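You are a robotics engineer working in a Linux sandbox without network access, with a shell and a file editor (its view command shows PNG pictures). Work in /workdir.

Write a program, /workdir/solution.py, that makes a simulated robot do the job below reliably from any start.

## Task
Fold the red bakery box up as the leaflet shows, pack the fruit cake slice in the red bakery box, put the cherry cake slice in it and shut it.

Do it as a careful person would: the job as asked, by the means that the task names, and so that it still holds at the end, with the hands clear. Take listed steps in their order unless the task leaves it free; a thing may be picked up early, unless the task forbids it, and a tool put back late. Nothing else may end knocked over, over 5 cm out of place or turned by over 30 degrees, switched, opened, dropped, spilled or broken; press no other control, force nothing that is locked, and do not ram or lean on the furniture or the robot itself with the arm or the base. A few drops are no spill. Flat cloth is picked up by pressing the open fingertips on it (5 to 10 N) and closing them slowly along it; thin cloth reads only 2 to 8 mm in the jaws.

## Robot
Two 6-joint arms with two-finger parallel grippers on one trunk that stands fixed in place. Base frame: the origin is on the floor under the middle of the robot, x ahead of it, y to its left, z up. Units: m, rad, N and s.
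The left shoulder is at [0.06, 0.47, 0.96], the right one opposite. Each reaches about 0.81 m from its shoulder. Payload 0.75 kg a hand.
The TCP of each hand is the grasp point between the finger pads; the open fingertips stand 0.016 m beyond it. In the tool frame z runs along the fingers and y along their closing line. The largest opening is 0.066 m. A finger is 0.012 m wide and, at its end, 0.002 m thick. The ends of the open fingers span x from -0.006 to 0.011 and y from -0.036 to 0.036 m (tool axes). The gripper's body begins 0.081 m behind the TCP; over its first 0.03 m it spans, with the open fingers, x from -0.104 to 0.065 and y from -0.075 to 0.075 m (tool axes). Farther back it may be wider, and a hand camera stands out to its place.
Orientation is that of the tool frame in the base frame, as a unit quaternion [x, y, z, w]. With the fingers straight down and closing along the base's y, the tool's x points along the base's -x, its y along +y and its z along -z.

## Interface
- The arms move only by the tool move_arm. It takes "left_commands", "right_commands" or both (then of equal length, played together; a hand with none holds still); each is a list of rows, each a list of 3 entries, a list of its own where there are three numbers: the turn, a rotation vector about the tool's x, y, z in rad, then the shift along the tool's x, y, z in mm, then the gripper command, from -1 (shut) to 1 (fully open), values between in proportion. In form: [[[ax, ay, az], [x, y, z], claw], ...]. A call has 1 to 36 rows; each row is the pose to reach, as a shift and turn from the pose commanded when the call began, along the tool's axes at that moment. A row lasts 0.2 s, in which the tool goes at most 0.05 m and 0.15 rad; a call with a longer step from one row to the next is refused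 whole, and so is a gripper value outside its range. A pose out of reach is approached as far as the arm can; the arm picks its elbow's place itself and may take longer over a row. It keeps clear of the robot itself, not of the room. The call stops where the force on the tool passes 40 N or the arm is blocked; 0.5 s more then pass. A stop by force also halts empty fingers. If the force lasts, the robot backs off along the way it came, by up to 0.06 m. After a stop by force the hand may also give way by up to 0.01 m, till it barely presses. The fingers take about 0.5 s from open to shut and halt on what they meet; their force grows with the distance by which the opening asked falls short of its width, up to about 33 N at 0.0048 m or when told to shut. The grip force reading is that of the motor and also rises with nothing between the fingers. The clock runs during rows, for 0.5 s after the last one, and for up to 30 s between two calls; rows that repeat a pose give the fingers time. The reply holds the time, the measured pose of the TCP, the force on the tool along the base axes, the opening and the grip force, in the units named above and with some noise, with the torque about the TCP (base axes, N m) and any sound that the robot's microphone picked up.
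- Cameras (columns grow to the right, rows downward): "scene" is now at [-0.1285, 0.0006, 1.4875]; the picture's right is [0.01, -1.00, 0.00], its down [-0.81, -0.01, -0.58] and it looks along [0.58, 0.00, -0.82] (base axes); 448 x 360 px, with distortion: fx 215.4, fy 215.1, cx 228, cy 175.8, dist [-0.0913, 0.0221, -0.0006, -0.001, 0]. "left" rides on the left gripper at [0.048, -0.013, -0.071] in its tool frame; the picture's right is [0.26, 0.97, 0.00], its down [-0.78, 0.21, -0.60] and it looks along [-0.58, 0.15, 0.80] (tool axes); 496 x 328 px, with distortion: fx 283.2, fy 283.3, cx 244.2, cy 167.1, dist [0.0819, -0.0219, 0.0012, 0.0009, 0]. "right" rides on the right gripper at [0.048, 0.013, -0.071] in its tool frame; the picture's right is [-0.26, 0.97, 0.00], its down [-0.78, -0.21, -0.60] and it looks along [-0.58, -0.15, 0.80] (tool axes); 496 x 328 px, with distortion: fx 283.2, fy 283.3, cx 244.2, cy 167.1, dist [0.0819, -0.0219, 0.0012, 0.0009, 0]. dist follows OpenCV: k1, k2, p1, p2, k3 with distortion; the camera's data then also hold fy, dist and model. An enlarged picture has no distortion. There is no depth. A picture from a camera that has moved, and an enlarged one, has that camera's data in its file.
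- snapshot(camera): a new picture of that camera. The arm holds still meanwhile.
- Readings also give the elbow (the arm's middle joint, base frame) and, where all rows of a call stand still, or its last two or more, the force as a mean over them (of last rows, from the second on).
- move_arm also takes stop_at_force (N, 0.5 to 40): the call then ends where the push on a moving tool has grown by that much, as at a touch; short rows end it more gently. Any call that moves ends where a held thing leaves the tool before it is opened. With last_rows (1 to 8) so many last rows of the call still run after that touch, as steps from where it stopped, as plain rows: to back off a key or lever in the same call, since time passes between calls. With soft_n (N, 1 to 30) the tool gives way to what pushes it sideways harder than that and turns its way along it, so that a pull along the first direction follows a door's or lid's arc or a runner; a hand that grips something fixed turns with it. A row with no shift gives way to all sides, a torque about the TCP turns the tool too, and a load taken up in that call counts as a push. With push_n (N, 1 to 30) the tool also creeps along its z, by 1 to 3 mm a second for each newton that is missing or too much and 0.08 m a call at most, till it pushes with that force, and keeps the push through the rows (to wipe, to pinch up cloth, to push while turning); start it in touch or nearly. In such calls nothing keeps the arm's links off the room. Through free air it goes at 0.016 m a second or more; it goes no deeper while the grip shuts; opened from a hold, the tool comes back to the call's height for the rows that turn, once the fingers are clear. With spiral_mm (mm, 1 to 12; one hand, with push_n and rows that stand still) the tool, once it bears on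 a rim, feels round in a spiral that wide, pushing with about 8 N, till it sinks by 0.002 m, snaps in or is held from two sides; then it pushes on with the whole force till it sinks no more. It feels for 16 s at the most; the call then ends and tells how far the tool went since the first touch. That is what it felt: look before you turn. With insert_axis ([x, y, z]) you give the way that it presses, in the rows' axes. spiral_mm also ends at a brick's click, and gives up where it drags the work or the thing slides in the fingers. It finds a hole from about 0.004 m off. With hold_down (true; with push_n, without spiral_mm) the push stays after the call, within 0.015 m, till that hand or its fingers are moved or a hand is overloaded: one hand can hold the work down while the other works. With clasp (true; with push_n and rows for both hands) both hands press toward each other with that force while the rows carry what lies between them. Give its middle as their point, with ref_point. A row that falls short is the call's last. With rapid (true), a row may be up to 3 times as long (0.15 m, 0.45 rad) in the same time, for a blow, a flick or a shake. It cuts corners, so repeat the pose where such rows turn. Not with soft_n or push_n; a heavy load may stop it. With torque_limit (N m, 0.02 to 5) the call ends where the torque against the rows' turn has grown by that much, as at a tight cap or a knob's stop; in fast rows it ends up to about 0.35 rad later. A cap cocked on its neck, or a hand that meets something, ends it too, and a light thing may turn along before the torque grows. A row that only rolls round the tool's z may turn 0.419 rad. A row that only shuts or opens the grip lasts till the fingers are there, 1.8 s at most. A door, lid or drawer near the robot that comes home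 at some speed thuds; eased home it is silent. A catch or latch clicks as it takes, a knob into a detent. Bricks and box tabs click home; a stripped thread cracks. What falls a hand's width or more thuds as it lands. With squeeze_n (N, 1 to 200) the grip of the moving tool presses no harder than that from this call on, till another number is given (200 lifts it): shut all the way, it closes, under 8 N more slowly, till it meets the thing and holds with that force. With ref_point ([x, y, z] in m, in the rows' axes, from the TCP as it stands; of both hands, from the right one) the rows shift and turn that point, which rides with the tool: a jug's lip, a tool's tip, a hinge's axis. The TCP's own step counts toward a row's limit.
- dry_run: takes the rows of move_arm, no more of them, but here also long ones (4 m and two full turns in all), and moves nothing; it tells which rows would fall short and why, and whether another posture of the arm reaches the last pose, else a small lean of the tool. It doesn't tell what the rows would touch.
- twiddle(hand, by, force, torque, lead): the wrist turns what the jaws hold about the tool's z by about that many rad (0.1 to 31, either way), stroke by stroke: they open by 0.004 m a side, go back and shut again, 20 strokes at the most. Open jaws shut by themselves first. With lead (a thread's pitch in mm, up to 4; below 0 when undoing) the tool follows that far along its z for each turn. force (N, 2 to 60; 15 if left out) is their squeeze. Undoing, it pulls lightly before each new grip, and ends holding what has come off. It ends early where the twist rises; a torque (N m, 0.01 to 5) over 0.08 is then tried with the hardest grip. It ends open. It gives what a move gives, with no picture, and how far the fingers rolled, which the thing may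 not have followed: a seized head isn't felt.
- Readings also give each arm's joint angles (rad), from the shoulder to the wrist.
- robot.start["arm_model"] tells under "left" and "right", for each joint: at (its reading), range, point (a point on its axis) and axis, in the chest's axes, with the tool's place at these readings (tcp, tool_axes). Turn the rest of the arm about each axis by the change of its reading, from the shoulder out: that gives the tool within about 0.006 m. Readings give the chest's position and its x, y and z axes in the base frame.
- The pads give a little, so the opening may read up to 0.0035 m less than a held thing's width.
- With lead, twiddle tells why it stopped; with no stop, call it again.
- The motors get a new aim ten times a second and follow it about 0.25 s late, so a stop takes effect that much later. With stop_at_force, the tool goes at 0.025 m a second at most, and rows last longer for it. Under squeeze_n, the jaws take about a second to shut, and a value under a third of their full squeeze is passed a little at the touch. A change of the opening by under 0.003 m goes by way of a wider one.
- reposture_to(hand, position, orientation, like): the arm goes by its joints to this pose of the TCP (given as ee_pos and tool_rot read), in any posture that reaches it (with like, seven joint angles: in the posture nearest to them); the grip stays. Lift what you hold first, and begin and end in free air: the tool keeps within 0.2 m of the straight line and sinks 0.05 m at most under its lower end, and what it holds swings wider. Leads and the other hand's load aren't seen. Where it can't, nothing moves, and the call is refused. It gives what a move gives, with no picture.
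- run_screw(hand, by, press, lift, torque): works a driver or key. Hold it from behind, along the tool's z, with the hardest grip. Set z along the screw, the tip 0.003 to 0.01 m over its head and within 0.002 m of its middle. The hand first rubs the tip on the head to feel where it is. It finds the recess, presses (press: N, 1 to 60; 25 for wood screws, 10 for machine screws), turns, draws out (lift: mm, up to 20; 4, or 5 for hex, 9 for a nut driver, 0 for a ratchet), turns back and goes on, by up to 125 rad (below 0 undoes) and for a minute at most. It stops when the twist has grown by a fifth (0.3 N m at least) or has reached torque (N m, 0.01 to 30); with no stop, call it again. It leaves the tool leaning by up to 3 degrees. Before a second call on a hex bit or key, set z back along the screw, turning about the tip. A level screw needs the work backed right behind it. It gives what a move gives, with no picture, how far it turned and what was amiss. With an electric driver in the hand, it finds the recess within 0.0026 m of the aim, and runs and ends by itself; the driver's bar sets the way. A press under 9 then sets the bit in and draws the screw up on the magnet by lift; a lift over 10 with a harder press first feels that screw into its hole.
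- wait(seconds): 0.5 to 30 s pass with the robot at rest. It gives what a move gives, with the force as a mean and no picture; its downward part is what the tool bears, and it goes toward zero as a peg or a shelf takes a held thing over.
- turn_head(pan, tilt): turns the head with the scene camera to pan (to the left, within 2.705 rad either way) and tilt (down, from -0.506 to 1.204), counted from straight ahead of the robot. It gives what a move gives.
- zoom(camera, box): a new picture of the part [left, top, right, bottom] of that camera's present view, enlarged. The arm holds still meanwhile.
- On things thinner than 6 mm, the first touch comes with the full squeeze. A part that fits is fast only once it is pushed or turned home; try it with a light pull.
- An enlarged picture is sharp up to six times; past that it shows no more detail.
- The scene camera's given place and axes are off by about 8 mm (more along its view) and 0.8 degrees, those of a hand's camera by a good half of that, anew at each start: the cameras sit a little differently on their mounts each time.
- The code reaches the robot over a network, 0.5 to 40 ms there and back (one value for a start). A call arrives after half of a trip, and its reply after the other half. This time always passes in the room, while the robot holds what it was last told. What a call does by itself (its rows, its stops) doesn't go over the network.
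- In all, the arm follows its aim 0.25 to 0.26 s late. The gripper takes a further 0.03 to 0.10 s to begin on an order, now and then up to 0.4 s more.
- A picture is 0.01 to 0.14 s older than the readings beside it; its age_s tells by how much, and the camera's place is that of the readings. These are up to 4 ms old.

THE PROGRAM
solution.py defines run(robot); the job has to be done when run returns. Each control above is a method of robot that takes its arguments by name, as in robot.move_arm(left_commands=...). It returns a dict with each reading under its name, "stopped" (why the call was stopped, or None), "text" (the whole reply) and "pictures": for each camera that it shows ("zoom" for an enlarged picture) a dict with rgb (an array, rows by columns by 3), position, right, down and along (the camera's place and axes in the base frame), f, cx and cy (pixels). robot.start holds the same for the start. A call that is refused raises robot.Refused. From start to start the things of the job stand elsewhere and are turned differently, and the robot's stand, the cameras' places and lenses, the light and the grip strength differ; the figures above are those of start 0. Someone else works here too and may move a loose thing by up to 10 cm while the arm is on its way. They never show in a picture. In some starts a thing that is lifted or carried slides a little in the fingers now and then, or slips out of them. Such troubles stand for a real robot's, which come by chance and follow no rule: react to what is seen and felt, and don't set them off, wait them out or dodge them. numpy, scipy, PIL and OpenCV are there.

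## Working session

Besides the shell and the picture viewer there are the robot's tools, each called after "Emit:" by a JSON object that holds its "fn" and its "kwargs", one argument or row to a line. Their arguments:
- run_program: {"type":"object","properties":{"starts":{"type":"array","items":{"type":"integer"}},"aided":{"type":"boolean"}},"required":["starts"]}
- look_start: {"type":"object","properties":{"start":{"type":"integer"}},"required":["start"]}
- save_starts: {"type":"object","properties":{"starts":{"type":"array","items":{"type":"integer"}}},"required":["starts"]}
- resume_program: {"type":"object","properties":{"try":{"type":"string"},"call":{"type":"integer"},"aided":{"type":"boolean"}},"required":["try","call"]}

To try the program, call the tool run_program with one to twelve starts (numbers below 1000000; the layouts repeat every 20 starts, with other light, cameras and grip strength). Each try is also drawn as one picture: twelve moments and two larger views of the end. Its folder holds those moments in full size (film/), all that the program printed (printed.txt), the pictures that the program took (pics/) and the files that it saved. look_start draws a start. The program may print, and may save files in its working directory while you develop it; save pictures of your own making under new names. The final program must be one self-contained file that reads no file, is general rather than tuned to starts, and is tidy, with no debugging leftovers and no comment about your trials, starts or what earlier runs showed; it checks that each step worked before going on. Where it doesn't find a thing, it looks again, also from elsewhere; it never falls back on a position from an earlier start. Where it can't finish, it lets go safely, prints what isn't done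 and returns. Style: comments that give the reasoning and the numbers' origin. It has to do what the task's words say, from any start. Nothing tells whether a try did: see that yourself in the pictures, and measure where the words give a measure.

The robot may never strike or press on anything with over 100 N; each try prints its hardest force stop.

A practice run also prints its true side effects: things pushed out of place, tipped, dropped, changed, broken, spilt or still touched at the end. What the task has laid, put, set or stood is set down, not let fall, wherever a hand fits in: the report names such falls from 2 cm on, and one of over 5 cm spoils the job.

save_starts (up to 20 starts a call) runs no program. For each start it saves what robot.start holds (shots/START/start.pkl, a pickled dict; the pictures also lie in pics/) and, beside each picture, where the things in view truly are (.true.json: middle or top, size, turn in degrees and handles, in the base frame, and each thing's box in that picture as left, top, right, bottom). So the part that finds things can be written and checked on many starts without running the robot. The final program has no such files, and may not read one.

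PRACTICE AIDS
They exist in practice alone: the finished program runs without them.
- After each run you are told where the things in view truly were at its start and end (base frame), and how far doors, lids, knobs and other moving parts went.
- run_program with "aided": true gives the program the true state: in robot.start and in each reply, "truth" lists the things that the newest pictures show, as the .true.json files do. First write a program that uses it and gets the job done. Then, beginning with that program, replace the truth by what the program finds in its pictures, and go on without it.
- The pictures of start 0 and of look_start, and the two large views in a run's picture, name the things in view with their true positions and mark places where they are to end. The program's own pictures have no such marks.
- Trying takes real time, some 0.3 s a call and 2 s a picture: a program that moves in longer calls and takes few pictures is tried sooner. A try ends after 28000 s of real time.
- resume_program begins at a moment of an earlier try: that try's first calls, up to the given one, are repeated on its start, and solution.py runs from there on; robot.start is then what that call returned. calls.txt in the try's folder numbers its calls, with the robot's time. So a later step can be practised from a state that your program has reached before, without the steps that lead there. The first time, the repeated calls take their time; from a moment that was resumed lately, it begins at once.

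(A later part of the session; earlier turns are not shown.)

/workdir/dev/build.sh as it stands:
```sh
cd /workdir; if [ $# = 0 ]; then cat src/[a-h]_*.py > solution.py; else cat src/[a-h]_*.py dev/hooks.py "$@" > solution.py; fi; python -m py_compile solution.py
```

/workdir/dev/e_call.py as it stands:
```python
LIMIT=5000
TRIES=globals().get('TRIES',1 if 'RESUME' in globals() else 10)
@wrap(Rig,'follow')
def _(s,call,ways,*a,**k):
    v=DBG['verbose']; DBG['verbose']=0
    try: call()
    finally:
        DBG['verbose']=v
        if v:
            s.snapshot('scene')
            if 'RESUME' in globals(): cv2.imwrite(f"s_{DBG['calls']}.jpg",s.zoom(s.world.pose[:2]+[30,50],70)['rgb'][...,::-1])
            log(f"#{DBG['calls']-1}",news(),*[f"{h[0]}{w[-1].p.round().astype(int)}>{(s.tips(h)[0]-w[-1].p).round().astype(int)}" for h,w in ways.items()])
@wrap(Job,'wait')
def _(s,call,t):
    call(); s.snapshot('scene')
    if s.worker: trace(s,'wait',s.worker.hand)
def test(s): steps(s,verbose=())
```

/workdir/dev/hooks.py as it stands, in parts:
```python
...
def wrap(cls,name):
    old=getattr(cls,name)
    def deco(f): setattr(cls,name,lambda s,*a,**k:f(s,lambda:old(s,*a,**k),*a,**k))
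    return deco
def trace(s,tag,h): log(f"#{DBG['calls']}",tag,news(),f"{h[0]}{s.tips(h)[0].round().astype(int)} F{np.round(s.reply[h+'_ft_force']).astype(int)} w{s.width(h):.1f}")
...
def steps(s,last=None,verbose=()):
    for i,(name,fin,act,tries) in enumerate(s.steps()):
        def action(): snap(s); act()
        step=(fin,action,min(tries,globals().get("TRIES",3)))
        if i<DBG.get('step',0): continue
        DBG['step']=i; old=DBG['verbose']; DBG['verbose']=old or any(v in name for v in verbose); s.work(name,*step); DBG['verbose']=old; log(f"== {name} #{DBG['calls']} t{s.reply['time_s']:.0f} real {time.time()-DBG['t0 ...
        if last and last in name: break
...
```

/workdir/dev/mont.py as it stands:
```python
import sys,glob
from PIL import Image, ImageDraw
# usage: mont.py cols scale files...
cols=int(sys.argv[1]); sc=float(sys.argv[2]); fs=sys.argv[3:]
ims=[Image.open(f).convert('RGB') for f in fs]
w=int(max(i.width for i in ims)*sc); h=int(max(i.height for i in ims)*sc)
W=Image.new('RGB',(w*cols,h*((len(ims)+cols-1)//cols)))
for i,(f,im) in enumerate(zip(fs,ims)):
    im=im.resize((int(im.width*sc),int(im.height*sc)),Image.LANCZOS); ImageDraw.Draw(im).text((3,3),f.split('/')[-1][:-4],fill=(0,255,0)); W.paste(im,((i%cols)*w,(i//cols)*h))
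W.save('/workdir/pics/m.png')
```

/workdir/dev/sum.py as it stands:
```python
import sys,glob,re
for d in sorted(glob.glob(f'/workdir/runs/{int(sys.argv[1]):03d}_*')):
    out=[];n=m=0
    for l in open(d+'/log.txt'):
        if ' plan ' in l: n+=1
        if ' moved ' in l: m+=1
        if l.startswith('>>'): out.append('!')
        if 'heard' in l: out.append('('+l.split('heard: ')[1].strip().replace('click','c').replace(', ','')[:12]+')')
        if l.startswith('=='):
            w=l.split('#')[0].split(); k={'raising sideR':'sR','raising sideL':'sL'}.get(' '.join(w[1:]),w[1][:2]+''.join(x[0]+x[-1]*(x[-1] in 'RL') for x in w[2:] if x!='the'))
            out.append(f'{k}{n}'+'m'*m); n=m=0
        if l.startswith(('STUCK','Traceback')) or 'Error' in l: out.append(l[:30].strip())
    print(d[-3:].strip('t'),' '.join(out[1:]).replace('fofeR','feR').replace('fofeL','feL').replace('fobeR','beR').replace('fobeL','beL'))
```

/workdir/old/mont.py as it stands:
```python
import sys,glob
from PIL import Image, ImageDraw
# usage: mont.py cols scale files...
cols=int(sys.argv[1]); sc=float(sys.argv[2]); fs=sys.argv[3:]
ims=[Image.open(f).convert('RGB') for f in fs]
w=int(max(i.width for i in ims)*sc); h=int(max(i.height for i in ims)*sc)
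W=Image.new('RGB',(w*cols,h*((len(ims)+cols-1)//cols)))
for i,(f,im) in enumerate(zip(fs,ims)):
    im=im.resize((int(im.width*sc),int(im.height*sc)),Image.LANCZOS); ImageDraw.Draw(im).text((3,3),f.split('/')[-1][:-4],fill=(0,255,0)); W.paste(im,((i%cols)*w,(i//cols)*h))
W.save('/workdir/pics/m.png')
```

```bash
cd /workdir; sed -i 's/^TRIES=.*/TRIES=globals().get("TRIES",1 if "RESUME" in globals() else 14)/' dev/e_call.py; sh dev/build.sh dev/e_call.py; d=runs/115_start138; ls $d/pics/*zoom.png | tail -12 | xargs -n1 basename | tr '\n' ' '; python dev/mont.py 3 0.7 $(ls $d/pics/*right.png | tail -6) $(ls $d/pics/*zoom.png | tail -3); cp pics/m.png pics/m138.png; d=runs/115_start148;  python dev/mont.py 4 0.6 $(ls $d/pics/*left.png | tail -8) $(ls $d/pics/*zoom.png | tail -4)
```

```text
482_zoom.png 499_zoom.png 502_zoom.png 503_zoom.png 520_zoom.png 522_zoom.png 523_zoom.png 541_zoom.png 543_zoom.png 544_zoom.png 562_zoom.png 563_zoom.png 
```

View /workdir/pics/m138.png

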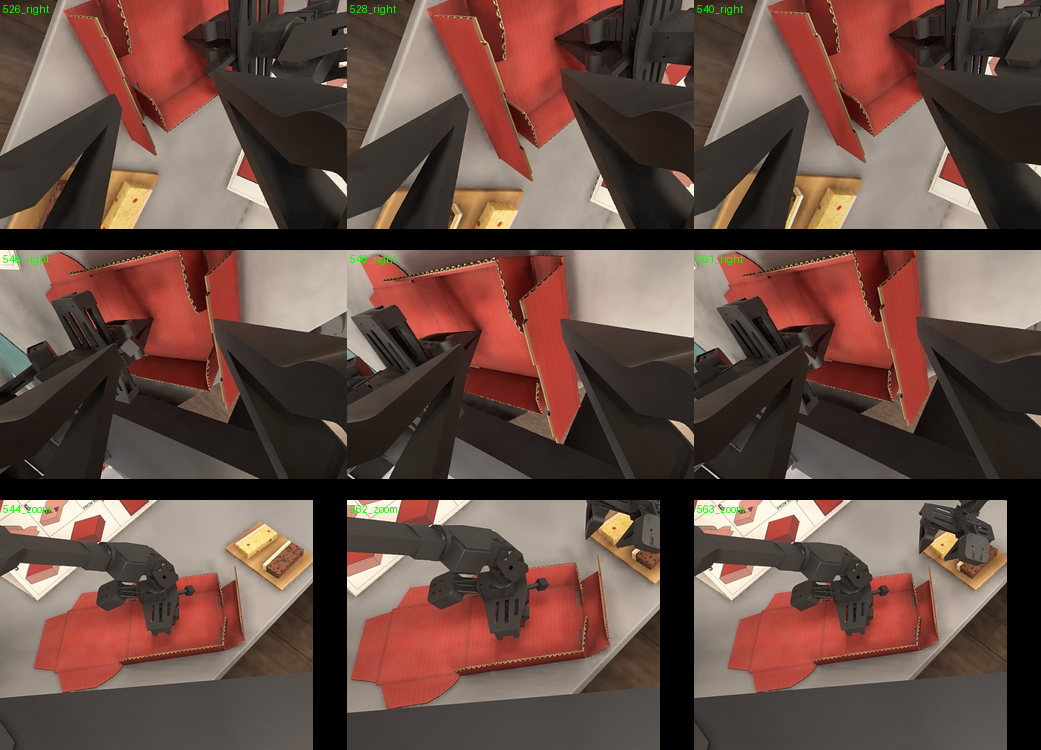

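View /workdir/pics/m.png

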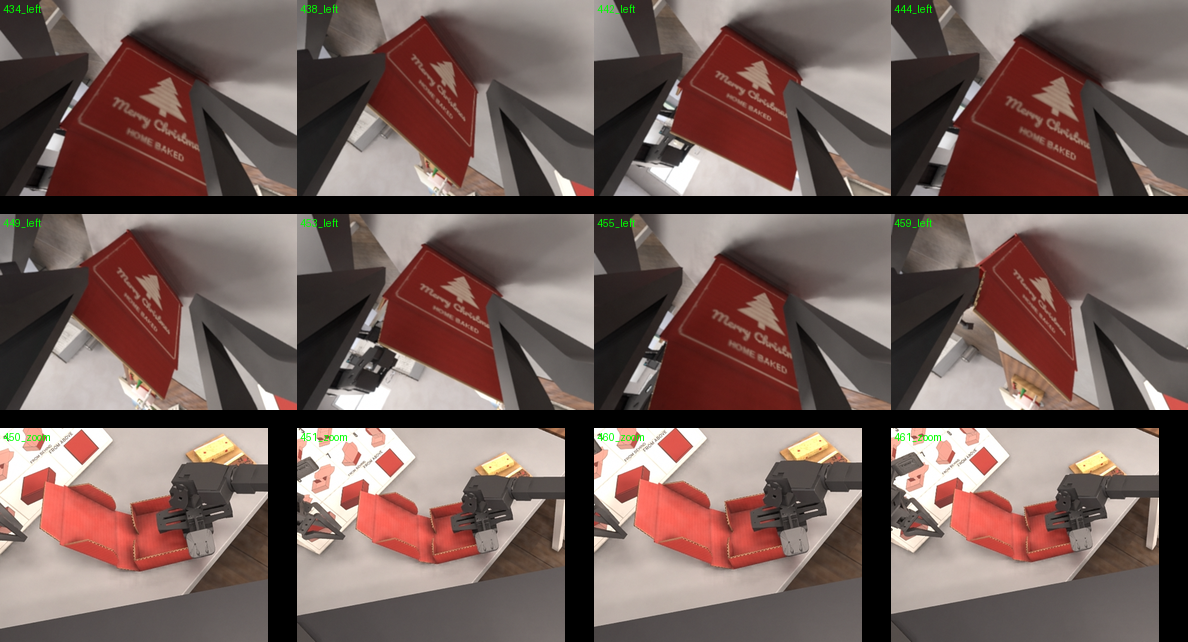

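Emit:
{"fn": "run_program", "kwargs": {
  "starts": [138,148,134,1016,1005,11,1019,1027],
  "aided": true
}}

```text
start 138: the program ran to its end; ended at 748 s after 580 calls; force stops 0; side effects: none; picture: runs/119_start138/film.png
truly, at the start (base frame, m): red bakery box middle [0.366, 0.154, 0.741], turned 19.0 degrees; fruit cake slice middle [0.493, -0.087, 0.76], turned -44.0 degrees; red bakery box inside top [0.365, 0.156, 0.743], turned 19.0 degrees; cherry cake slice middle [0.559, -0.026, 0.76], turned -51.0 degrees; red bakery box left front ear middle [0.302, 0.026, 0.741], turned to -0.0 degrees (shut 90.0, open 0.0); red bakery box inner wall middle [0.417, 0.005, 0.741], turned to 0.0 degrees (shut 90.0, open 0.0); red bakery box wall top middle [0.408, 0.032, 0.741], turned to -0.0 degrees (shut 90.0, open 0.0); red bakery box front wall middle [0.398, 0.06, 0.741], turned to -0.0 degrees (shut 90.0, open 0.0); serving board middle [0.526, -0.056, 0.745], turned -47.0 degrees; red bakery box right back ear middle [0.43, 0.281, 0.741], turned to 0.0 degrees (shut 90.0, open 0.0); red bakery box right lid wing middle [0.389, 0.37, 0.741], turned to 0.0 degrees (shut 90.0, open 0.0); red bakery box back wall middle [0.334, 0.248, 0.741], turned to -0.0 degrees (shut 90.0, open 0.0); red bakery box right side middle [0.463, 0.187, 0.741], turned to -0.0 degrees (shut 90.0, open 0.0); red bakery box lid middle [0.303, 0.338, 0.741], turned to 0.0 degrees (shut 90.0, open 0.0); red bakery box left side middle [0.269, 0.121, 0.741], turned to -0.0 degrees (shut 90.0, open 0.0); red bakery box right front ear middle [0.495, 0.092, 0.741], turned to -0.0 degrees (shut 90.0, open 0.0)
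truly, at the end (base frame, m): red bakery box leaflet middle [0.662, 0.428, 0.873], turned -36.0 degrees; red bakery box back wall middle [0.355, 0.109, 0.767], turned to 87.7 degrees (shut 90.0, open 0.0)
truly, parts that move: red bakery box left front ear turns from 90 (shut) to 0 (open) degrees: -0 at the start, -4.3 to 138.4 on the way, 89.6 at the end; red bakery box inner wall turns from 90 (shut) to 0 (open) degrees: 0 at the start, 0 to 107.6 on the way, 93.5 at the end; red bakery box wall top turns from 90 (shut) to 0 (open) degrees: -0 at the start, -0 to 97.7 on the way, 85.7 at the end; red bakery box front wall turns from 90 (shut) to 0 (open) degrees: -0 at the start, -0.1 to 90.5 on the way, 89.5 at the end; red bakery box right back ear turns from 90 (shut) to 0 (open) degrees: 0 at the start, -1.7 to 160.2 on the way, 90.2 at the end; red bakery box right lid wing turns from 90 (shut) to 0 (open) degrees: 0 at the start, 0 to 172 on the way, 100.1 at the end; red bakery box back wall turns from 90 (shut) to 0 (open) degrees: -0 at the start, -1 to 91.4 on the way, 87.7 at the end; red bakery box right side turns from 90 (shut) to 0 (open) degrees: -0 at the start, -0 to 135.2 on the way, 90.7 at the end

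start 148: the program ran to its end; ended at 772 s after 592 calls; force stops 2, the hardest at 40 N; side effects: none; picture: runs/119_start148/film.png
truly, at the start (base frame, m): red bakery box middle [0.335, 0.139, 0.741], turned 45.0 degrees; fruit cake slice middle [0.535, -0.081, 0.76], turned -59.0 degrees; red bakery box inside top [0.333, 0.14, 0.743], turned 45.0 degrees; cherry cake slice middle [0.615, -0.039, 0.76], turned -66.0 degrees; red bakery box right side middle [0.407, 0.21, 0.741], turned to -0.0 degrees (shut 90.0, open 0.0); red bakery box right back ear middle [0.337, 0.281, 0.741], turned to 0.0 degrees (shut 90.0, open 0.0); red bakery box back wall middle [0.264, 0.21, 0.741], turned to -0.0 degrees (shut 90.0, open 0.0); red bakery box right front ear middle [0.477, 0.139, 0.741], turned to -0.0 degrees (shut 90.0, open 0.0); red bakery box right lid wing middle [0.261, 0.343, 0.741], turned to 0.0 degrees (shut 90.0, open 0.0); red bakery box front wall middle [0.405, 0.068, 0.741], turned to -0.0 degrees (shut 90.0, open 0.0); red bakery box lid middle [0.198, 0.277, 0.741], turned to 0.0 degrees (shut 90.0, open 0.0); red bakery box wall top middle [0.425, 0.047, 0.741], turned to -0.0 degrees (shut 90.0, open 0.0); red bakery box left side middle [0.262, 0.067, 0.741], turned to -0.0 degrees (shut 90.0, open 0.0); red bakery box leaflet middle [0.61, 0.443, 0.873], turned -35.0 degrees; red bakery box inner wall middle [0.445, 0.027, 0.741], turned to 0.0 degrees (shut 90.0, open 0.0); red bakery box left front ear middle [0.332, -0.004, 0.741], turned to -0.0 degrees (shut 90.0, open 0.0)
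truly, at the end (base frame, m): red bakery box leaflet middle [0.61, 0.443, 0.873], turned -35.0 degrees; red bakery box back wall middle [0.361, 0.101, 0.767], turned to 87.6 degrees (shut 90.0, open 0.0)
truly, parts that move: red bakery box right side turns from 90 (shut) to 0 (open) degrees: -0 at the start, -0 to 141.5 on the way, 90.4 at the end; red bakery box right back ear turns from 90 (shut) to 0 (open) degrees: 0 at the start, -14.2 to 159.8 on the way, 89.8 at the end; red bakery box back wall turns from 90 (shut) to 0 (open) degrees: -0 at the start, -0.5 to 90.9 on the way, 87.6 at the end; red bakery box right front ear turns from 90 (shut) to 0 (open) degrees: -0 at the start, -14.2 to 138.7 on the way, 89.6 at the end; red bakery box right lid wing turns from 90 (shut) to 0 (open) degrees: 0 at the start, 0 to 172 on the way, 99.3 at the end; red bakery box front wall turns from 90 (shut) to 0 (open) degrees: -0 at the start, -0.1 to 90.5 on the way, 89.5 at the end; red bakery box lid turns from 90 (shut) to 0 (open) degrees: 0 at the start, -0.8 to 92.7 on the way, 92.7 at the end; red bakery box wall top turns from 90 (shut) to 0 (open) degrees: -0 at the start, -0 to 97.9 on the way, 83.7 at the end
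raising the front wall: stopped in row 16 (right hand): the force on the tool passed its l
raising the front wall: stopped in row 2 (right hand): the force on the tool passed its li

start 134: the program ran to its end; ended at 756 s after 586 calls; force stops 0; side effects: none; picture: runs/119_start134/film.png
truly, at the start (base frame, m): red bakery box middle [0.427, 0.15, 0.741], turned 67.0 degrees; fruit cake slice middle [0.538, -0.122, 0.76], turned -38.0 degrees; red bakery box inside top [0.425, 0.15, 0.743], turned 67.0 degrees; cherry cake slice middle [0.597, -0.054, 0.76], turned -45.0 degrees; red bakery box back wall middle [0.335, 0.189, 0.741], turned to -0.0 degrees (shut 90.0, open 0.0); red bakery box lid middle [0.248, 0.226, 0.741], turned to 0.0 degrees (shut 90.0, open 0.0); red bakery box left back ear middle [0.295, 0.095, 0.741], turned to 0.0 degrees (shut 90.0, open 0.0); red bakery box left lid wing middle [0.209, 0.144, 0.741], turned to 0.0 degrees (shut 90.0, open 0.0); red bakery box right back ear middle [0.376, 0.283, 0.741], turned to 0.0 degrees (shut 90.0, open 0.0); red bakery box right lid wing middle [0.281, 0.312, 0.741], turned to 0.0 degrees (shut 90.0, open 0.0); red bakery box left side middle [0.386, 0.056, 0.741], turned to -0.0 degrees (shut 90.0, open 0.0); red bakery box right side middle [0.467, 0.244, 0.741], turned to -0.0 degrees (shut 90.0, open 0.0); red bakery box front wall middle [0.518, 0.11, 0.741], turned to -0.0 degrees (shut 90.0, open 0.0); red bakery box left front ear middle [0.478, 0.017, 0.741], turned to -0.0 degrees (shut 90.0, open 0.0); red bakery box wall top middle [0.545, 0.099, 0.741], turned to -0.0 degrees (shut 90.0, open 0.0); red bakery box right front ear middle [0.559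, 0.204, 0.741], turned to -0.0 degrees (shut 90.0, open 0.0)
truly, at the end (base frame, m): red bakery box leaflet middle [0.687, 0.325, 0.873], turned -42.0 degrees; red bakery box back wall middle [0.363, 0.098, 0.767], turned to 87.8 degrees (shut 90.0, open 0.0)
truly, parts that move: red bakery box back wall turns from 90 (shut) to 0 (open) degrees: -0 at the start, -0.2 to 90.9 on the way, 87.8 at the end; red bakery box lid turns from 90 (shut) to 0 (open) degrees: 0 at the start, -0.6 to 93.5 on the way, 93.5 at the end; red bakery box left back ear turns from 90 (shut) to 0 (open) degrees: 0 at the start, -0.1 to 156.6 on the way, 89.5 at the end; red bakery box left lid wing turns from 90 (shut) to 0 (open) degrees: 0 at the start, 0 to 172 on the way, 99.4 at the end; red bakery box right back ear turns from 90 (shut) to 0 (open) degrees: 0 at the start, -11.4 to 159.6 on the way, 89.6 at the end; red bakery box right lid wing turns from 90 (shut) to 0 (open) degrees: 0 at the start, 0 to 172 on the way, 100 at the end; red bakery box left side turns from 90 (shut) to 0 (open) degrees: -0 at the start, -0 to 133.3 on the way, 89.5 at the end; red bakery box right side turns from 90 (shut) to 0 (open) degrees: -0 at the start, -0 to 140.1 on the way, 90.9 at the end
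raising sideL: the box has been moved

start 1016: the program ran to its end; ended at 764 s after 613 calls; force stops 0; side effects: none; picture: runs/119_start1016/film.png
truly, at the start (base frame, m): red bakery box middle [0.475, 0.191, 0.741], turned 64.0 degrees; fruit cake slice middle [0.572, -0.128, 0.76], turned -53.0 degrees; red bakery box inside top [0.473, 0.192, 0.743], turned 64.0 degrees; cherry cake slice middle [0.647, -0.078, 0.76], turned -60.0 degrees; red bakery box back wall middle [0.385, 0.235, 0.741], turned to -0.0 degrees (shut 90.0, open 0.0); red bakery box lid middle [0.3, 0.276, 0.741], turned to 0.0 degrees (shut 90.0, open 0.0); red bakery box left back ear middle [0.341, 0.143, 0.741], turned to 0.0 degrees (shut 90.0, open 0.0); red bakery box left lid wing middle [0.257, 0.195, 0.741], turned to 0.0 degrees (shut 90.0, open 0.0); red bakery box right back ear middle [0.43, 0.326, 0.741], turned to 0.0 degrees (shut 90.0, open 0.0); red bakery box right lid wing middle [0.337, 0.36, 0.741], turned to 0.0 degrees (shut 90.0, open 0.0); red bakery box lid flap middle [0.219, 0.315, 0.741], turned to 0.0 degrees (shut 90.0, open 0.0); red bakery box left side middle [0.43, 0.099, 0.741], turned to -0.0 degrees (shut 90.0, open 0.0); red bakery box right side middle [0.52, 0.283, 0.741], turned to -0.0 degrees (shut 90.0, open 0.0); red bakery box front wall middle [0.564, 0.147, 0.741], turned to -0.0 degrees (shut 90.0, open 0.0); red bakery box left front ear middle [0.52, 0.055, 0.741], turned to -0.0 degrees (shut 90.0, open 0.0); red bakery box right front ear middle [0.609, 0.239, 0.741], turned to -0.0 degrees (shut 90.0, open 0.0)
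truly, at the end (base frame, m): red bakery box back wall middle [0.336, 0.111, 0.767], turned to 88.1 degrees (shut 90.0, open 0.0); red bakery box leaflet middle [0.711, 0.312, 0.873], turned -40.0 degrees
truly, parts that move: red bakery box back wall turns from 90 (shut) to 0 (open) degrees: -0 at the start, -1 to 91.3 on the way, 88.1 at the end; red bakery box lid turns from 90 (shut) to 0 (open) degrees: 0 at the start, -0.8 to 93.5 on the way, 93.5 at the end; red bakery box left back ear turns from 90 (shut) to 0 (open) degrees: 0 at the start, -4.2 to 155.7 on the way, 89.5 at the end; red bakery box left lid wing turns from 90 (shut) to 0 (open) degrees: 0 at the start, 0 to 172 on the way, 101.2 at the end; red bakery box right back ear turns from 90 (shut) to 0 (open) degrees: 0 at the start, -15.5 to 160.1 on the way, 89.6 at the end; red bakery box right lid wing turns from 90 (shut) to 0 (open) degrees: 0 at the start, 0 to 172 on the way, 99.9 at the end; red bakery box lid flap turns from 90 (shut) to 0 (open) degrees: 0 at the start, -13.3 to 116.3 on the way, 86.4 at the end; red bakery box left side turns from 90 (shut) to 0 (open) degrees: -0 at the start, -0 to 136.7 on the way, 89.5 at the end
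packing the fruit cake slice: stopped in row 5 (right hand): the held thing left the tool;
packing the fruit cake slice: stopped in row 14 (right hand): the held thing left the tool

start 1005: the program ran to its end; ended at 663 s after 489 calls; force stops 0; side effects: none; picture: runs/119_start1005/film.png
truly, at the start (base frame, m): red bakery box middle [0.349, 0.092, 0.741], turned 44.0 degrees; fruit cake slice middle [0.532, -0.085, 0.76], turned -38.0 degrees; red bakery box inside top [0.348, 0.093, 0.743], turned 44.0 degrees; cherry cake slice middle [0.591, -0.017, 0.76], turned -45.0 degrees; red bakery box back wall middle [0.279, 0.163, 0.741], turned to -0.0 degrees (shut 90.0, open 0.0); red bakery box right side middle [0.422, 0.163, 0.741], turned to -0.0 degrees (shut 90.0, open 0.0); red bakery box right back ear middle [0.353, 0.234, 0.741], turned to 0.0 degrees (shut 90.0, open 0.0); red bakery box left side middle [0.276, 0.02, 0.741], turned to -0.0 degrees (shut 90.0, open 0.0); red bakery box left back ear middle [0.207, 0.092, 0.741], turned to 0.0 degrees (shut 90.0, open 0.0); red bakery box lid middle [0.213, 0.231, 0.741], turned to 0.0 degrees (shut 90.0, open 0.0); red bakery box front wall middle [0.419, 0.02, 0.741], turned to -0.0 degrees (shut 90.0, open 0.0); red bakery box right lid wing middle [0.276, 0.297, 0.741], turned to 0.0 degrees (shut 90.0, open 0.0); red bakery box right front ear middle [0.492, 0.091, 0.741], turned to -0.0 degrees (shut 90.0, open 0.0); red bakery box wall top middle [0.439, 0.0, 0.741], turned to -0.0 degrees (shut 90.0, open 0.0); red bakery box left front ear middle [0.346, -0.051, 0.741], turned to -0.0 degrees (shut 90.0, open 0.0); red bakery box inner wall middle [0.459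, -0.021, 0.741], turned to -0.0 degrees (shut 90.0, open 0.0)
truly, at the end (base frame, m): red bakery box leaflet middle [0.555, 0.503, 0.873], turned -45.0 degrees; red bakery box back wall middle [0.362, 0.104, 0.767], turned to 89.4 degrees (shut 90.0, open 0.0)
truly, parts that move: red bakery box back wall turns from 90 (shut) to 0 (open) degrees: -0 at the start, -1 to 91.2 on the way, 89.4 at the end; red bakery box right side turns from 90 (shut) to 0 (open) degrees: -0 at the start, -0 to 140.7 on the way, 90.7 at the end; red bakery box right back ear turns from 90 (shut) to 0 (open) degrees: 0 at the start, -12.5 to 157.3 on the way, 89.6 at the end; red bakery box left side turns from 90 (shut) to 0 (open) degrees: -0 at the start, -0 to 137.1 on the way, 89.3 at the end; red bakery box left back ear turns from 90 (shut) to 0 (open) degrees: 0 at the start, -5.1 to 153.4 on the way, 89.6 at the end; red bakery box lid turns from 90 (shut) to 0 (open) degrees: 0 at the start, -0.7 to 91.6 on the way, 91.6 at the end; red bakery box front wall turns from 90 (shut) to 0 (open) degrees: -0 at the start, -0.1 to 90.5 on the way, 89.5 at the end; red bakery box right lid wing turns from 90 (shut) to 0 (open) degrees: 0 at the start, 0 to 172 on the way, 99.9 at the end

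start 11: the program ran to its end; ended at 689 s after 513 calls; force stops 0; side effects: none; picture: runs/119_start11/film.png
truly, at the start (base frame, m): red bakery box middle [0.326, 0.133, 0.741], turned 55.0 degrees; fruit cake slice middle [0.49, -0.087, 0.76], turned -48.0 degrees; red bakery box inside top [0.325, 0.134, 0.743], turned 55.0 degrees; cherry cake slice middle [0.56, -0.03, 0.76], turned -55.0 degrees; red bakery box right side middle [0.384, 0.217, 0.741], turned to -0.0 degrees (shut 90.0, open 0.0); red bakery box right front ear middle [0.467, 0.16, 0.741], turned to -0.0 degrees (shut 90.0, open 0.0); red bakery box front wall middle [0.409, 0.076, 0.741], turned to -0.0 degrees (shut 90.0, open 0.0); red bakery box right back ear middle [0.303, 0.273, 0.741], turned to 0.0 degrees (shut 90.0, open 0.0); red bakery box wall top middle [0.432, 0.06, 0.741], turned to -0.0 degrees (shut 90.0, open 0.0); red bakery box back wall middle [0.244, 0.189, 0.741], turned to -0.0 degrees (shut 90.0, open 0.0); red bakery box inner wall middle [0.456, 0.044, 0.741], turned to 0.0 degrees (shut 90.0, open 0.0); red bakery box left side middle [0.268, 0.049, 0.741], turned to -0.0 degrees (shut 90.0, open 0.0); red bakery box left front ear middle [0.351, -0.008, 0.741], turned to -0.0 degrees (shut 90.0, open 0.0); red bakery box right lid wing middle [0.216, 0.32, 0.741], turned to 0.0 degrees (shut 90.0, open 0.0); red bakery box lid middle [0.167, 0.243, 0.741], turned to 0.0 degrees (shut 90.0, open 0.0); serving board middle [0.525, -0.058, 0.745], turned -51.0 degrees
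truly, at the end (base frame, m): red bakery box middle [0.351, 0.036, 0.741], turned -3.0 degrees; red bakery box leaflet middle [0.586, 0.452, 0.873], turned -50.0 degrees; red bakery box back wall middle [0.354, 0.111, 0.767], turned to 87.5 degrees (shut 90.0, open 0.0)
truly, parts that move: red bakery box right side turns from 90 (shut) to 0 (open) degrees: -0 at the start, -0 to 139.9 on the way, 90.7 at the end; red bakery box right front ear turns from 90 (shut) to 0 (open) degrees: -0 at the start, -10.9 to 142.9 on the way, 89.6 at the end; red bakery box front wall turns from 90 (shut) to 0 (open) degrees: -0 at the start, -0.1 to 90.5 on the way, 89.5 at the end; red bakery box right back ear turns from 90 (shut) to 0 (open) degrees: 0 at the start, -10.9 to 160.7 on the way, 89.6 at the end; red bakery box wall top turns from 90 (shut) to 0 (open) degrees: -0 at the start, -0.1 to 98.5 on the way, 85.5 at the end; red bakery box back wall turns from 90 (shut) to 0 (open) degrees: -0 at the start, -0.3 to 91.3 on the way, 87.5 at the end; red bakery box inner wall turns from 90 (shut) to 0 (open) degrees: 0 at the start, 0 to 103.7 on the way, 93.6 at the end; red bakery box left side turns from 90 (shut) to 0 (open) degrees: -0 at the start, -0 to 135.8 on the way, 89.3 at the end

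start 1019: the program ran to its end; ended at 652 s after 506 calls; force stops 0; side effects: none; picture: runs/119_start1019/film.png
truly, at the start (base frame, m): red bakery box middle [0.437, 0.033, 0.741], turned -15.0 degrees; fruit cake slice middle [0.436, -0.326, 0.76], turned -80.0 degrees; red bakery box inside top [0.438, 0.035, 0.743], turned -15.0 degrees; cherry cake slice middle [0.526, -0.316, 0.76], turned -87.0 degrees; red bakery box left back ear middle [0.365, 0.156, 0.741], turned to 0.0 degrees (shut 90.0, open 0.0); red bakery box back wall middle [0.463, 0.13, 0.741], turned to -0.0 degrees (shut 90.0, open 0.0); red bakery box left side middle [0.338, 0.06, 0.741], turned to -0.0 degrees (shut 90.0, open 0.0); red bakery box left lid wing middle [0.4, 0.248, 0.741], turned to 0.0 degrees (shut 90.0, open 0.0); red bakery box lid middle [0.488, 0.221, 0.741], turned to 0.0 degrees (shut 90.0, open 0.0); red bakery box right back ear middle [0.561, 0.102, 0.741], turned to 0.0 degrees (shut 90.0, open 0.0); red bakery box left front ear middle [0.312, -0.037, 0.741], turned to -0.0 degrees (shut 90.0, open 0.0); red bakery box front wall middle [0.411, -0.063, 0.741], turned to -0.0 degrees (shut 90.0, open 0.0); red bakery box right side middle [0.536, 0.006, 0.741], turned to -0.0 degrees (shut 90.0, open 0.0); red bakery box wall top middle [0.403, -0.091, 0.741], turned to -0.0 degrees (shut 90.0, open 0.0); red bakery box right lid wing middle [0.577, 0.2, 0.741], turned to 0.0 degrees (shut 90.0, open 0.0); red bakery box inner wall middle [0.396, -0.118, 0.741], turned to 0.0 degrees (shut 90.0, open 0.0)
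truly, at the end (base frame, m): red bakery box middle [0.361, 0.029, 0.741], turned -3.0 degrees; serving board middle [0.481, -0.321, 0.745], turned -83.0 degrees; red bakery box back wall middle [0.365, 0.104, 0.767], turned to 87.7 degrees (shut 90.0, open 0.0)
truly, parts that move: red bakery box left back ear turns from 90 (shut) to 0 (open) degrees: 0 at the start, -12.7 to 158.1 on the way, 90.4 at the end; red bakery box back wall turns from 90 (shut) to 0 (open) degrees: -0 at the start, -1.1 to 91.4 on the way, 87.7 at the end; red bakery box left side turns from 90 (shut) to 0 (open) degrees: -0 at the start, -0 to 140.7 on the way, 89.6 at the end; red bakery box left lid wing turns from 90 (shut) to 0 (open) degrees: 0 at the start, 0 to 172 on the way, 99.5 at the end; red bakery box lid turns from 90 (shut) to 0 (open) degrees: 0 at the start, -0.8 to 93.7 on the way, 93.7 at the end; red bakery box right back ear turns from 90 (shut) to 0 (open) degrees: 0 at the start, -0.8 to 160.6 on the way, 89.8 at the end; red bakery box left front ear turns from 90 (shut) to 0 (open) degrees: -0 at the start, -12.7 to 141.2 on the way, 89.6 at the end; red bakery box front wall turns from 90 (shut) to 0 (open) degrees: -0 at the start, -0.1 to 90.5 on the way, 89.5 at the end

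start 1027: the program ran to its end; ended at 720 s after 522 calls; force stops 1, the hardest at 40 N; side effects: none; picture: runs/119_start1027/film.png
truly, at the start (base frame, m): red bakery box middle [0.406, 0.188, 0.741], turned 68.0 degrees; fruit cake slice middle [0.507, -0.116, 0.76], turned -47.0 degrees; red bakery box inside top [0.404, 0.189, 0.743], turned 68.0 degrees; cherry cake slice middle [0.576, -0.059, 0.76], turned -54.0 degrees; red bakery box back wall middle [0.313, 0.226, 0.741], turned to -0.0 degrees (shut 90.0, open 0.0); red bakery box right back ear middle [0.353, 0.32, 0.741], turned to 0.0 degrees (shut 90.0, open 0.0); red bakery box lid middle [0.226, 0.262, 0.741], turned to 0.0 degrees (shut 90.0, open 0.0); red bakery box right lid wing middle [0.258, 0.348, 0.741], turned to 0.0 degrees (shut 90.0, open 0.0); red bakery box right side middle [0.445, 0.283, 0.741], turned to -0.0 degrees (shut 90.0, open 0.0); red bakery box left back ear middle [0.275, 0.132, 0.741], turned to 0.0 degrees (shut 90.0, open 0.0); red bakery box left lid wing middle [0.188, 0.179, 0.741], turned to 0.0 degrees (shut 90.0, open 0.0); red bakery box left side middle [0.367, 0.094, 0.741], turned to -0.0 degrees (shut 90.0, open 0.0); red bakery box front wall middle [0.498, 0.15, 0.741], turned to -0.0 degrees (shut 90.0, open 0.0); red bakery box right front ear middle [0.537, 0.245, 0.741], turned to -0.0 degrees (shut 90.0, open 0.0); red bakery box wall top middle [0.525, 0.139, 0.741], turned to -0.0 degrees (shut 90.0, open 0.0); red bakery box left front ear middle [0.459, 0.056, 0.741], turned to -0.0 degrees (shut 90.0, open 0.0)
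truly, at the end (base frame, m): red bakery box middle [0.366, 0.024, 0.741], turned -2.0 degrees; red bakery box leaflet middle [0.673, 0.345, 0.873], turned -50.0 degrees; red bakery box back wall middle [0.369, 0.098, 0.767], turned to 89.0 degrees (shut 90.0, open 0.0)
truly, parts that move: red bakery box back wall turns from 90 (shut) to 0 (open) degrees: -0 at the start, -1.1 to 91.3 on the way, 89 at the end; red bakery box right back ear turns from 90 (shut) to 0 (open) degrees: 0 at the start, -14.3 to 159.4 on the way, 89.6 at the end; red bakery box lid turns from 90 (shut) to 0 (open) degrees: 0 at the start, -0.6 to 91.5 on the way, 91.5 at the end; red bakery box right lid wing turns from 90 (shut) to 0 (open) degrees: 0 at the start, 0 to 168.3 on the way, 97.1 at the end; red bakery box right side turns from 90 (shut) to 0 (open) degrees: -0 at the start, -0 to 141.5 on the way, 90.1 at the end; red bakery box left back ear turns from 90 (shut) to 0 (open) degrees: 0 at the start, -6.1 to 155.4 on the way, 89.5 at the end; red bakery box left lid wing turns from 90 (shut) to 0 (open) degrees: 0 at the start, 0 to 169 on the way, 98.1 at the end; red bakery box left side turns from 90 (shut) to 0 (open) degrees: -0 at the start, -0 to 137.6 on the way, 89.3 at the end
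raising the front wall: stopped in row 16 (right hand): the force on the tool passed its l
```

```bash
cd /workdir; python dev/sum.py 116
```

```text
(no output)
```

```bash
cd /workdir; python dev/sum.py 119 | cut -c1-220; for s in 138 148 1027; do echo "--- $s"; awk '/== folding front earL/{f=1} f{print} /== raising the front/{f=0}' runs/119_start$s/log.txt | grep -v "measured \(side\|fe\)" | cut -c1-140; done; for s in 148 1027 138; do echo "--- $s"; awk '/== creasing the lid/{f=1} f{print} /== folding wingL/{f=0}' runs/119_start$s/log.txt | cut -c1-130; done
```

```text
005 sR2m sL2 feR1m feL1 rafw2 (cc) lofw2m beR1 beL1 rabw1 crl1 fowR2 fowL2 fof1 pafcs1m paccs1 shb1
016 sR3m sL3 feR1m feL1 rafw2m (cc) lofw2 beR1 beL1 rabw1 crl1 fowR2 fowL4 fof1 ! ! pafcs3mm paccs1 shb1
019 sL3 sR2m feR1m feL1 rafw2 (cc) lofw2 beR1 beL1 rabw1 crl1 fowR2 fowL2 fof1 pafcs1m paccs1 shb1
027 sR3 sL2 feR1m feL1 ! rafw3 (cc) lofw2m beR1 beL1 rabw1 crl1 fowR2 fowL2 fof1 pafcs1m paccs1 shb1
11 sR2 sL2 feR1m feL1m rafw2m (cc) lofw2 beR1 beL1m rabw1 crl1 fowR2 fowL2 fof1 pafcs1m paccs2 shb1
134 sR3m ! sL3mmmmmm feR1m feL1 rafw2 (cc) lofw2 beR1 beL1 rabw1 crl1 fowR2m fowL2 fof1 pafcs1m paccs1 shb1
138 sR3 sL4mmm feR1m feL1 rafw2m (cc) lofw2m beR1 beL1 rabw1 crl1 fowR2 fowL2 fof1 pafcs1m paccs1 shb1
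148 sR2 sL2mm feR1m feL1 ! ! rafw4m (cc) lofw2m beR1 beL1 rabw1 crl1 fowR2 fowL3 fof1 pafcs1m paccs2 shb1
--- 138
== folding front earL #265 t307 real 332
#265 plan r0.6/g17/az90t50[0,-179,20] l0.0/g29/az0t0[0,0,3] 0s
#285 wait front=10 top=32 inner=21 r[   0 -136   78] F[-1 -6 -6] w50.1
#294 t336 measured front 1(0) top 8(12) inner 8(6) [349. 135.   4.] front=0 top=12 inner=6
#303 moved l0.4/g33/az0t0[76,0,27] [340. 130.  10.] [340. 128.  10.]  <r 341 131 z2 10 t0>
#294 plan r2.1/g12/az90t40[-25,-168,23] l0.7/g28/az-120t12[0,30,4] 33s
#324 wait top=92 r[ -26 -125    3] F[ -7 -28  15] w2.5
#327 wait feR=110 feL=110 front=82 top=77 inner=11 r[-27 -42  77] F[ -9 -14   7] w57.8
#336 t398 measured front 43(43) top 32(52) inner 31(8) [341. 127.  10.] feR=82 feL=80 front=43 top=52
== raising the front wall #336 t398 real 441
--- 148
== folding front earL #177 t211 real 234
#177 plan r0.6/g20/az90t50[0,-179,20] l0.0/g29/az0t0[0,0,3] 0s
#196 wait front=11 top=31 inner=20 r[   2 -137   79] F[ 0 -5 -7] w50.2
#205 t240 measured front 0(0) top 8(11) inner 8(5) [356. 128.   5.] front=0 top=11 inner=5
#205 plan r2.2/g12/az90t40[-25,-169,22] l0.7/g27/az-120t12[0,30,4] 58s
!! 223 stopped in row 16 (right hand): the force on the tool passed its limit at 40 N (the readings are from after th
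>> raising the front wall: stopped in row 16 (right hand): the force on the tool passed its limit at 40 N
#241 t295 measured front 21(25) top 10(12) inner 10(6) [357. 137.   5.] 
#251 moved l0.4/g33/az0t0[76,0,27] [380. 110.   4.] [378. 110.   4.] front=20 <r 380 108 z2 4 t0>
#242 plan r2.2/g12/az90t40[-25,-155,61] l0.8/g33/az-90t12[0,30,4] 38s
#272 wait front=-0 top=90 inner=9 r[ -25 -126    4] F[ -9 -27  10] w2.2
!! 273 stopped in row 2 (right hand): the force on the tool passed its limit at 40 N (the readings are from after the
>> raising the front wall: stopped in row 2 (right hand): the force on the tool passed its limit at 40 N
#289 t353 measured front 11(10) top 29(50) inner 28(8) [380. 110.   4.] 
#290 plan r2.1/g9/az90t40[50,-141,66] l0.5/g20/az0t0[0,30,3] 1s
#310 wait sideR=80 feR=99 feL=101 front=82 top=70 r[ 49 -43  80] F[-13 -15   4] w57.9
#314 t380 measured front 44(44) top 31(50) inner 30(9) [380. 110.   4.] feR=80 feL=80 front=44 top=50
== raising the front wall #314 t380 real 478
--- 1027
== folding front earL #186 t216 real 225
#186 plan r0.6/g20/az90t50[0,-179,20] l0.0/g30/az0t0[0,0,3] 0s
#206 wait front=12 top=29 inner=18 r[   0 -138   79] F[ 0 -4 -7] w50.2
#210 t238 measured front 0(0) top 7(10) inner 7(4) [369. 114.   3.] front=0 top=10 inner=4
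#210 plan r2.5/g11/az90t40[-25,-169,19] l0.7/g33/az-90t12[0,30,4] 68s
!! 229 stopped in row 16 (right hand): the force on the tool passed its limit at 40 N (the readings are from after th
>> raising the front wall: stopped in row 16 (right hand): the force on the tool passed its limit at 40 N
#245 t295 measured front 20(24) top 8(13) inner 8(5) [372. 121.   3.] 
#246 plan r2.5/g11/az90t40[-25,-157,58] l0.7/g34/az-90t12[0,30,4] 66s
#267 wait front=-0 top=92 r[ -24 -126    3] F[ -7 -27  10] w1.9
#270 wait feR=106 feL=105 front=78 top=78 inner=9 r[-25 -42  79] F[ -7 -13   6] w58.5
#276 t363 measured front 41(41) top 32(52) inner 31(6) [375. 120.   3.] feR=78 feL=79 front=41 top=52 inner=6
== raising the front wall #276 t363 real 493
--- 148
== creasing the lid #420 t541 real 661
#420 plan l-0.5/g14/az-134t37[101,162,131] r-0.9/g20/az0t0[-50,-71,29] 0s
#429 t555 measured back 46(45) lid 13(15) wingR 55(53) [373.  80.   4.] wingR=53
#429 plan l1.6/g4/az-90t41[69,161,133] r-0.9/g20/az0t0[-50,-71,29] 0s
#436 wait back=56 lid=13 wingR=172 <r 365 82 z2 9 t0> l[ 50 147 145] F[10 -1 -1] w3.3
#440 t574 measured back 31(45) lid 31(17) wingR 96(100) [370.  80.   7.] back=45 lid=17 wingR=100
== folding wingR #440 t574 real 711
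#440 plan l0.0/g17/az-28t47[-101,167,123] r-0.9/g20/az0t0[-50,-71,29] 0s
#451 t593 measured back 35(40) lid 21(16) wingL 56(52) [369.  82.   6.] back=40 wingL=52 <r 369 80 z1 6 t0>
#451 plan l1.8/g4/az-90t44[-69,172,123] r-0.9/g20/az0t0[-50,-71,29] 0s
#458 wait back=44 wingL=148 <r 378 74 z1 0 t0> l[-48 160 134] F[0 0 7] w6.5
#462 t612 measured back 41(45) lid 20(17) wingL 86(86) [376.  78.   2.] wingL=86
#462 plan l1.5/g4/az-90t38[-63,155,135] r-0.9/g20/az0t0[-50,-71,29] 0s
#469 wait back=49 lid=20 wingL=172 l[-49 146 142] F[-4  3  6] w6.5
#473 t627 measured back 41(46) lid 21(17) wingL 101(101) [376.  78.   2.] back=46 lid=17 wingL=101
== folding wingL #473 t627 real 784
--- 1027
== creasing the lid #379 t521 real 672
#379 plan l1.5/g6/az-110t31[101,163,130] r-0.9/g20/az0t0[-50,-71,29] 0s
#388 t535 measured back 44(45) lid 15(15) wingR 54(52) [379.  98.   3.] wingR=52
#388 plan l1.6/g4/az-90t41[69,161,133] r-0.9/g20/az0t0[-50,-71,29] 0s
#395 wait back=53 wingR=168 <r 373 97 z2 8 t0> l[ 49 147 144] F[10 -3 -1] w4.8
#399 t553 measured back 39(45) lid 22(16) wingR 96(97) [374. 100.   6.] back=45 wingR=97
== folding wingR #399 t553 real 720
#399 plan l0.1/g22/az-28t47[-101,164,128] r-0.9/g20/az0t0[-50,-71,29] 0s
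#410 t573 measured back 39(40) lid 17(15) wingL 56(52) [375. 100.   5.] back=40 wingL=52 <r 376 96 z2 5 t0>
#410 plan l1.7/g4/az-90t44[-69,169,127] r-0.9/g20/az0t0[-50,-71,29] 0s
#417 wait back=45 lid=20 wingL=169 <r 384 91 z1 0 t0> l[-48 157 137] F[ 0 -1  6] w3.6
#421 t590 measured back 44(45) lid 17(16) wingL 97(98) [382.  97.   1.] lid=16 wingL=98
== folding wingL #421 t590 real 771
--- 138
== creasing the lid #439 t553 real 608
#439 plan l-0.5/g15/az-134t37[101,162,131] r-0.9/g19/az0t0[-50,-71,29] 0s
#448 t566 measured back 45(45) lid 14(15) wingR 53(53) [373.  94.   4.] wingR=53
#448 plan l1.6/g4/az-90t41[69,162,132] r-0.9/g19/az0t0[-50,-71,29] 0s
#455 wait back=60 lid=9 wingR=172 <r 362 103 z2 10 t0> l[ 50 149 145] F[12  0  0] w2.5
#459 t584 measured back 38(45) lid 23(17) wingR 99(100) [367.  95.   7.] back=45 lid=17 wingR=100 <r 365 101 z1 8 t0>
== folding wingR #459 t584 real 657
#459 plan l0.0/g20/az-29t47[-101,165,127] r-0.9/g19/az0t0[-50,-71,29] 0s
#470 t604 measured back 38(41) lid 19(16) wingL 54(52) [367.  96.   6.] back=41 wingL=52
#470 plan l1.7/g4/az-90t43[-69,168,127] r-0.9/g19/az0t0[-50,-71,29] 0s
#477 wait back=45 lid=20 wingL=172 <r 375 96 z1 1 t0> l[-49 155 137] F[-1  2  5] w2.8
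#481 t621 measured back 42(46) lid 20(17) wingL 100(100) [375.  93.   2.] lid=17 wingL=100
== folding wingL #481 t621 real 712
```

```bash
cd /workdir; cat > dev/e_quiet.py <<'EOF'
LIMIT=5000
TRIES=14
@wrap(Job,'wait')
def _(s,call,t):
    call()
    if s.worker: trace(s,'wait',s.worker.hand)
def test(s): steps(s,last='folding wingL',verbose=())
EOF
cat /tmp/src_115/[a-h]_*.py dev/hooks.py dev/e_quiet.py > solution.py
```

```text
(no output)
```

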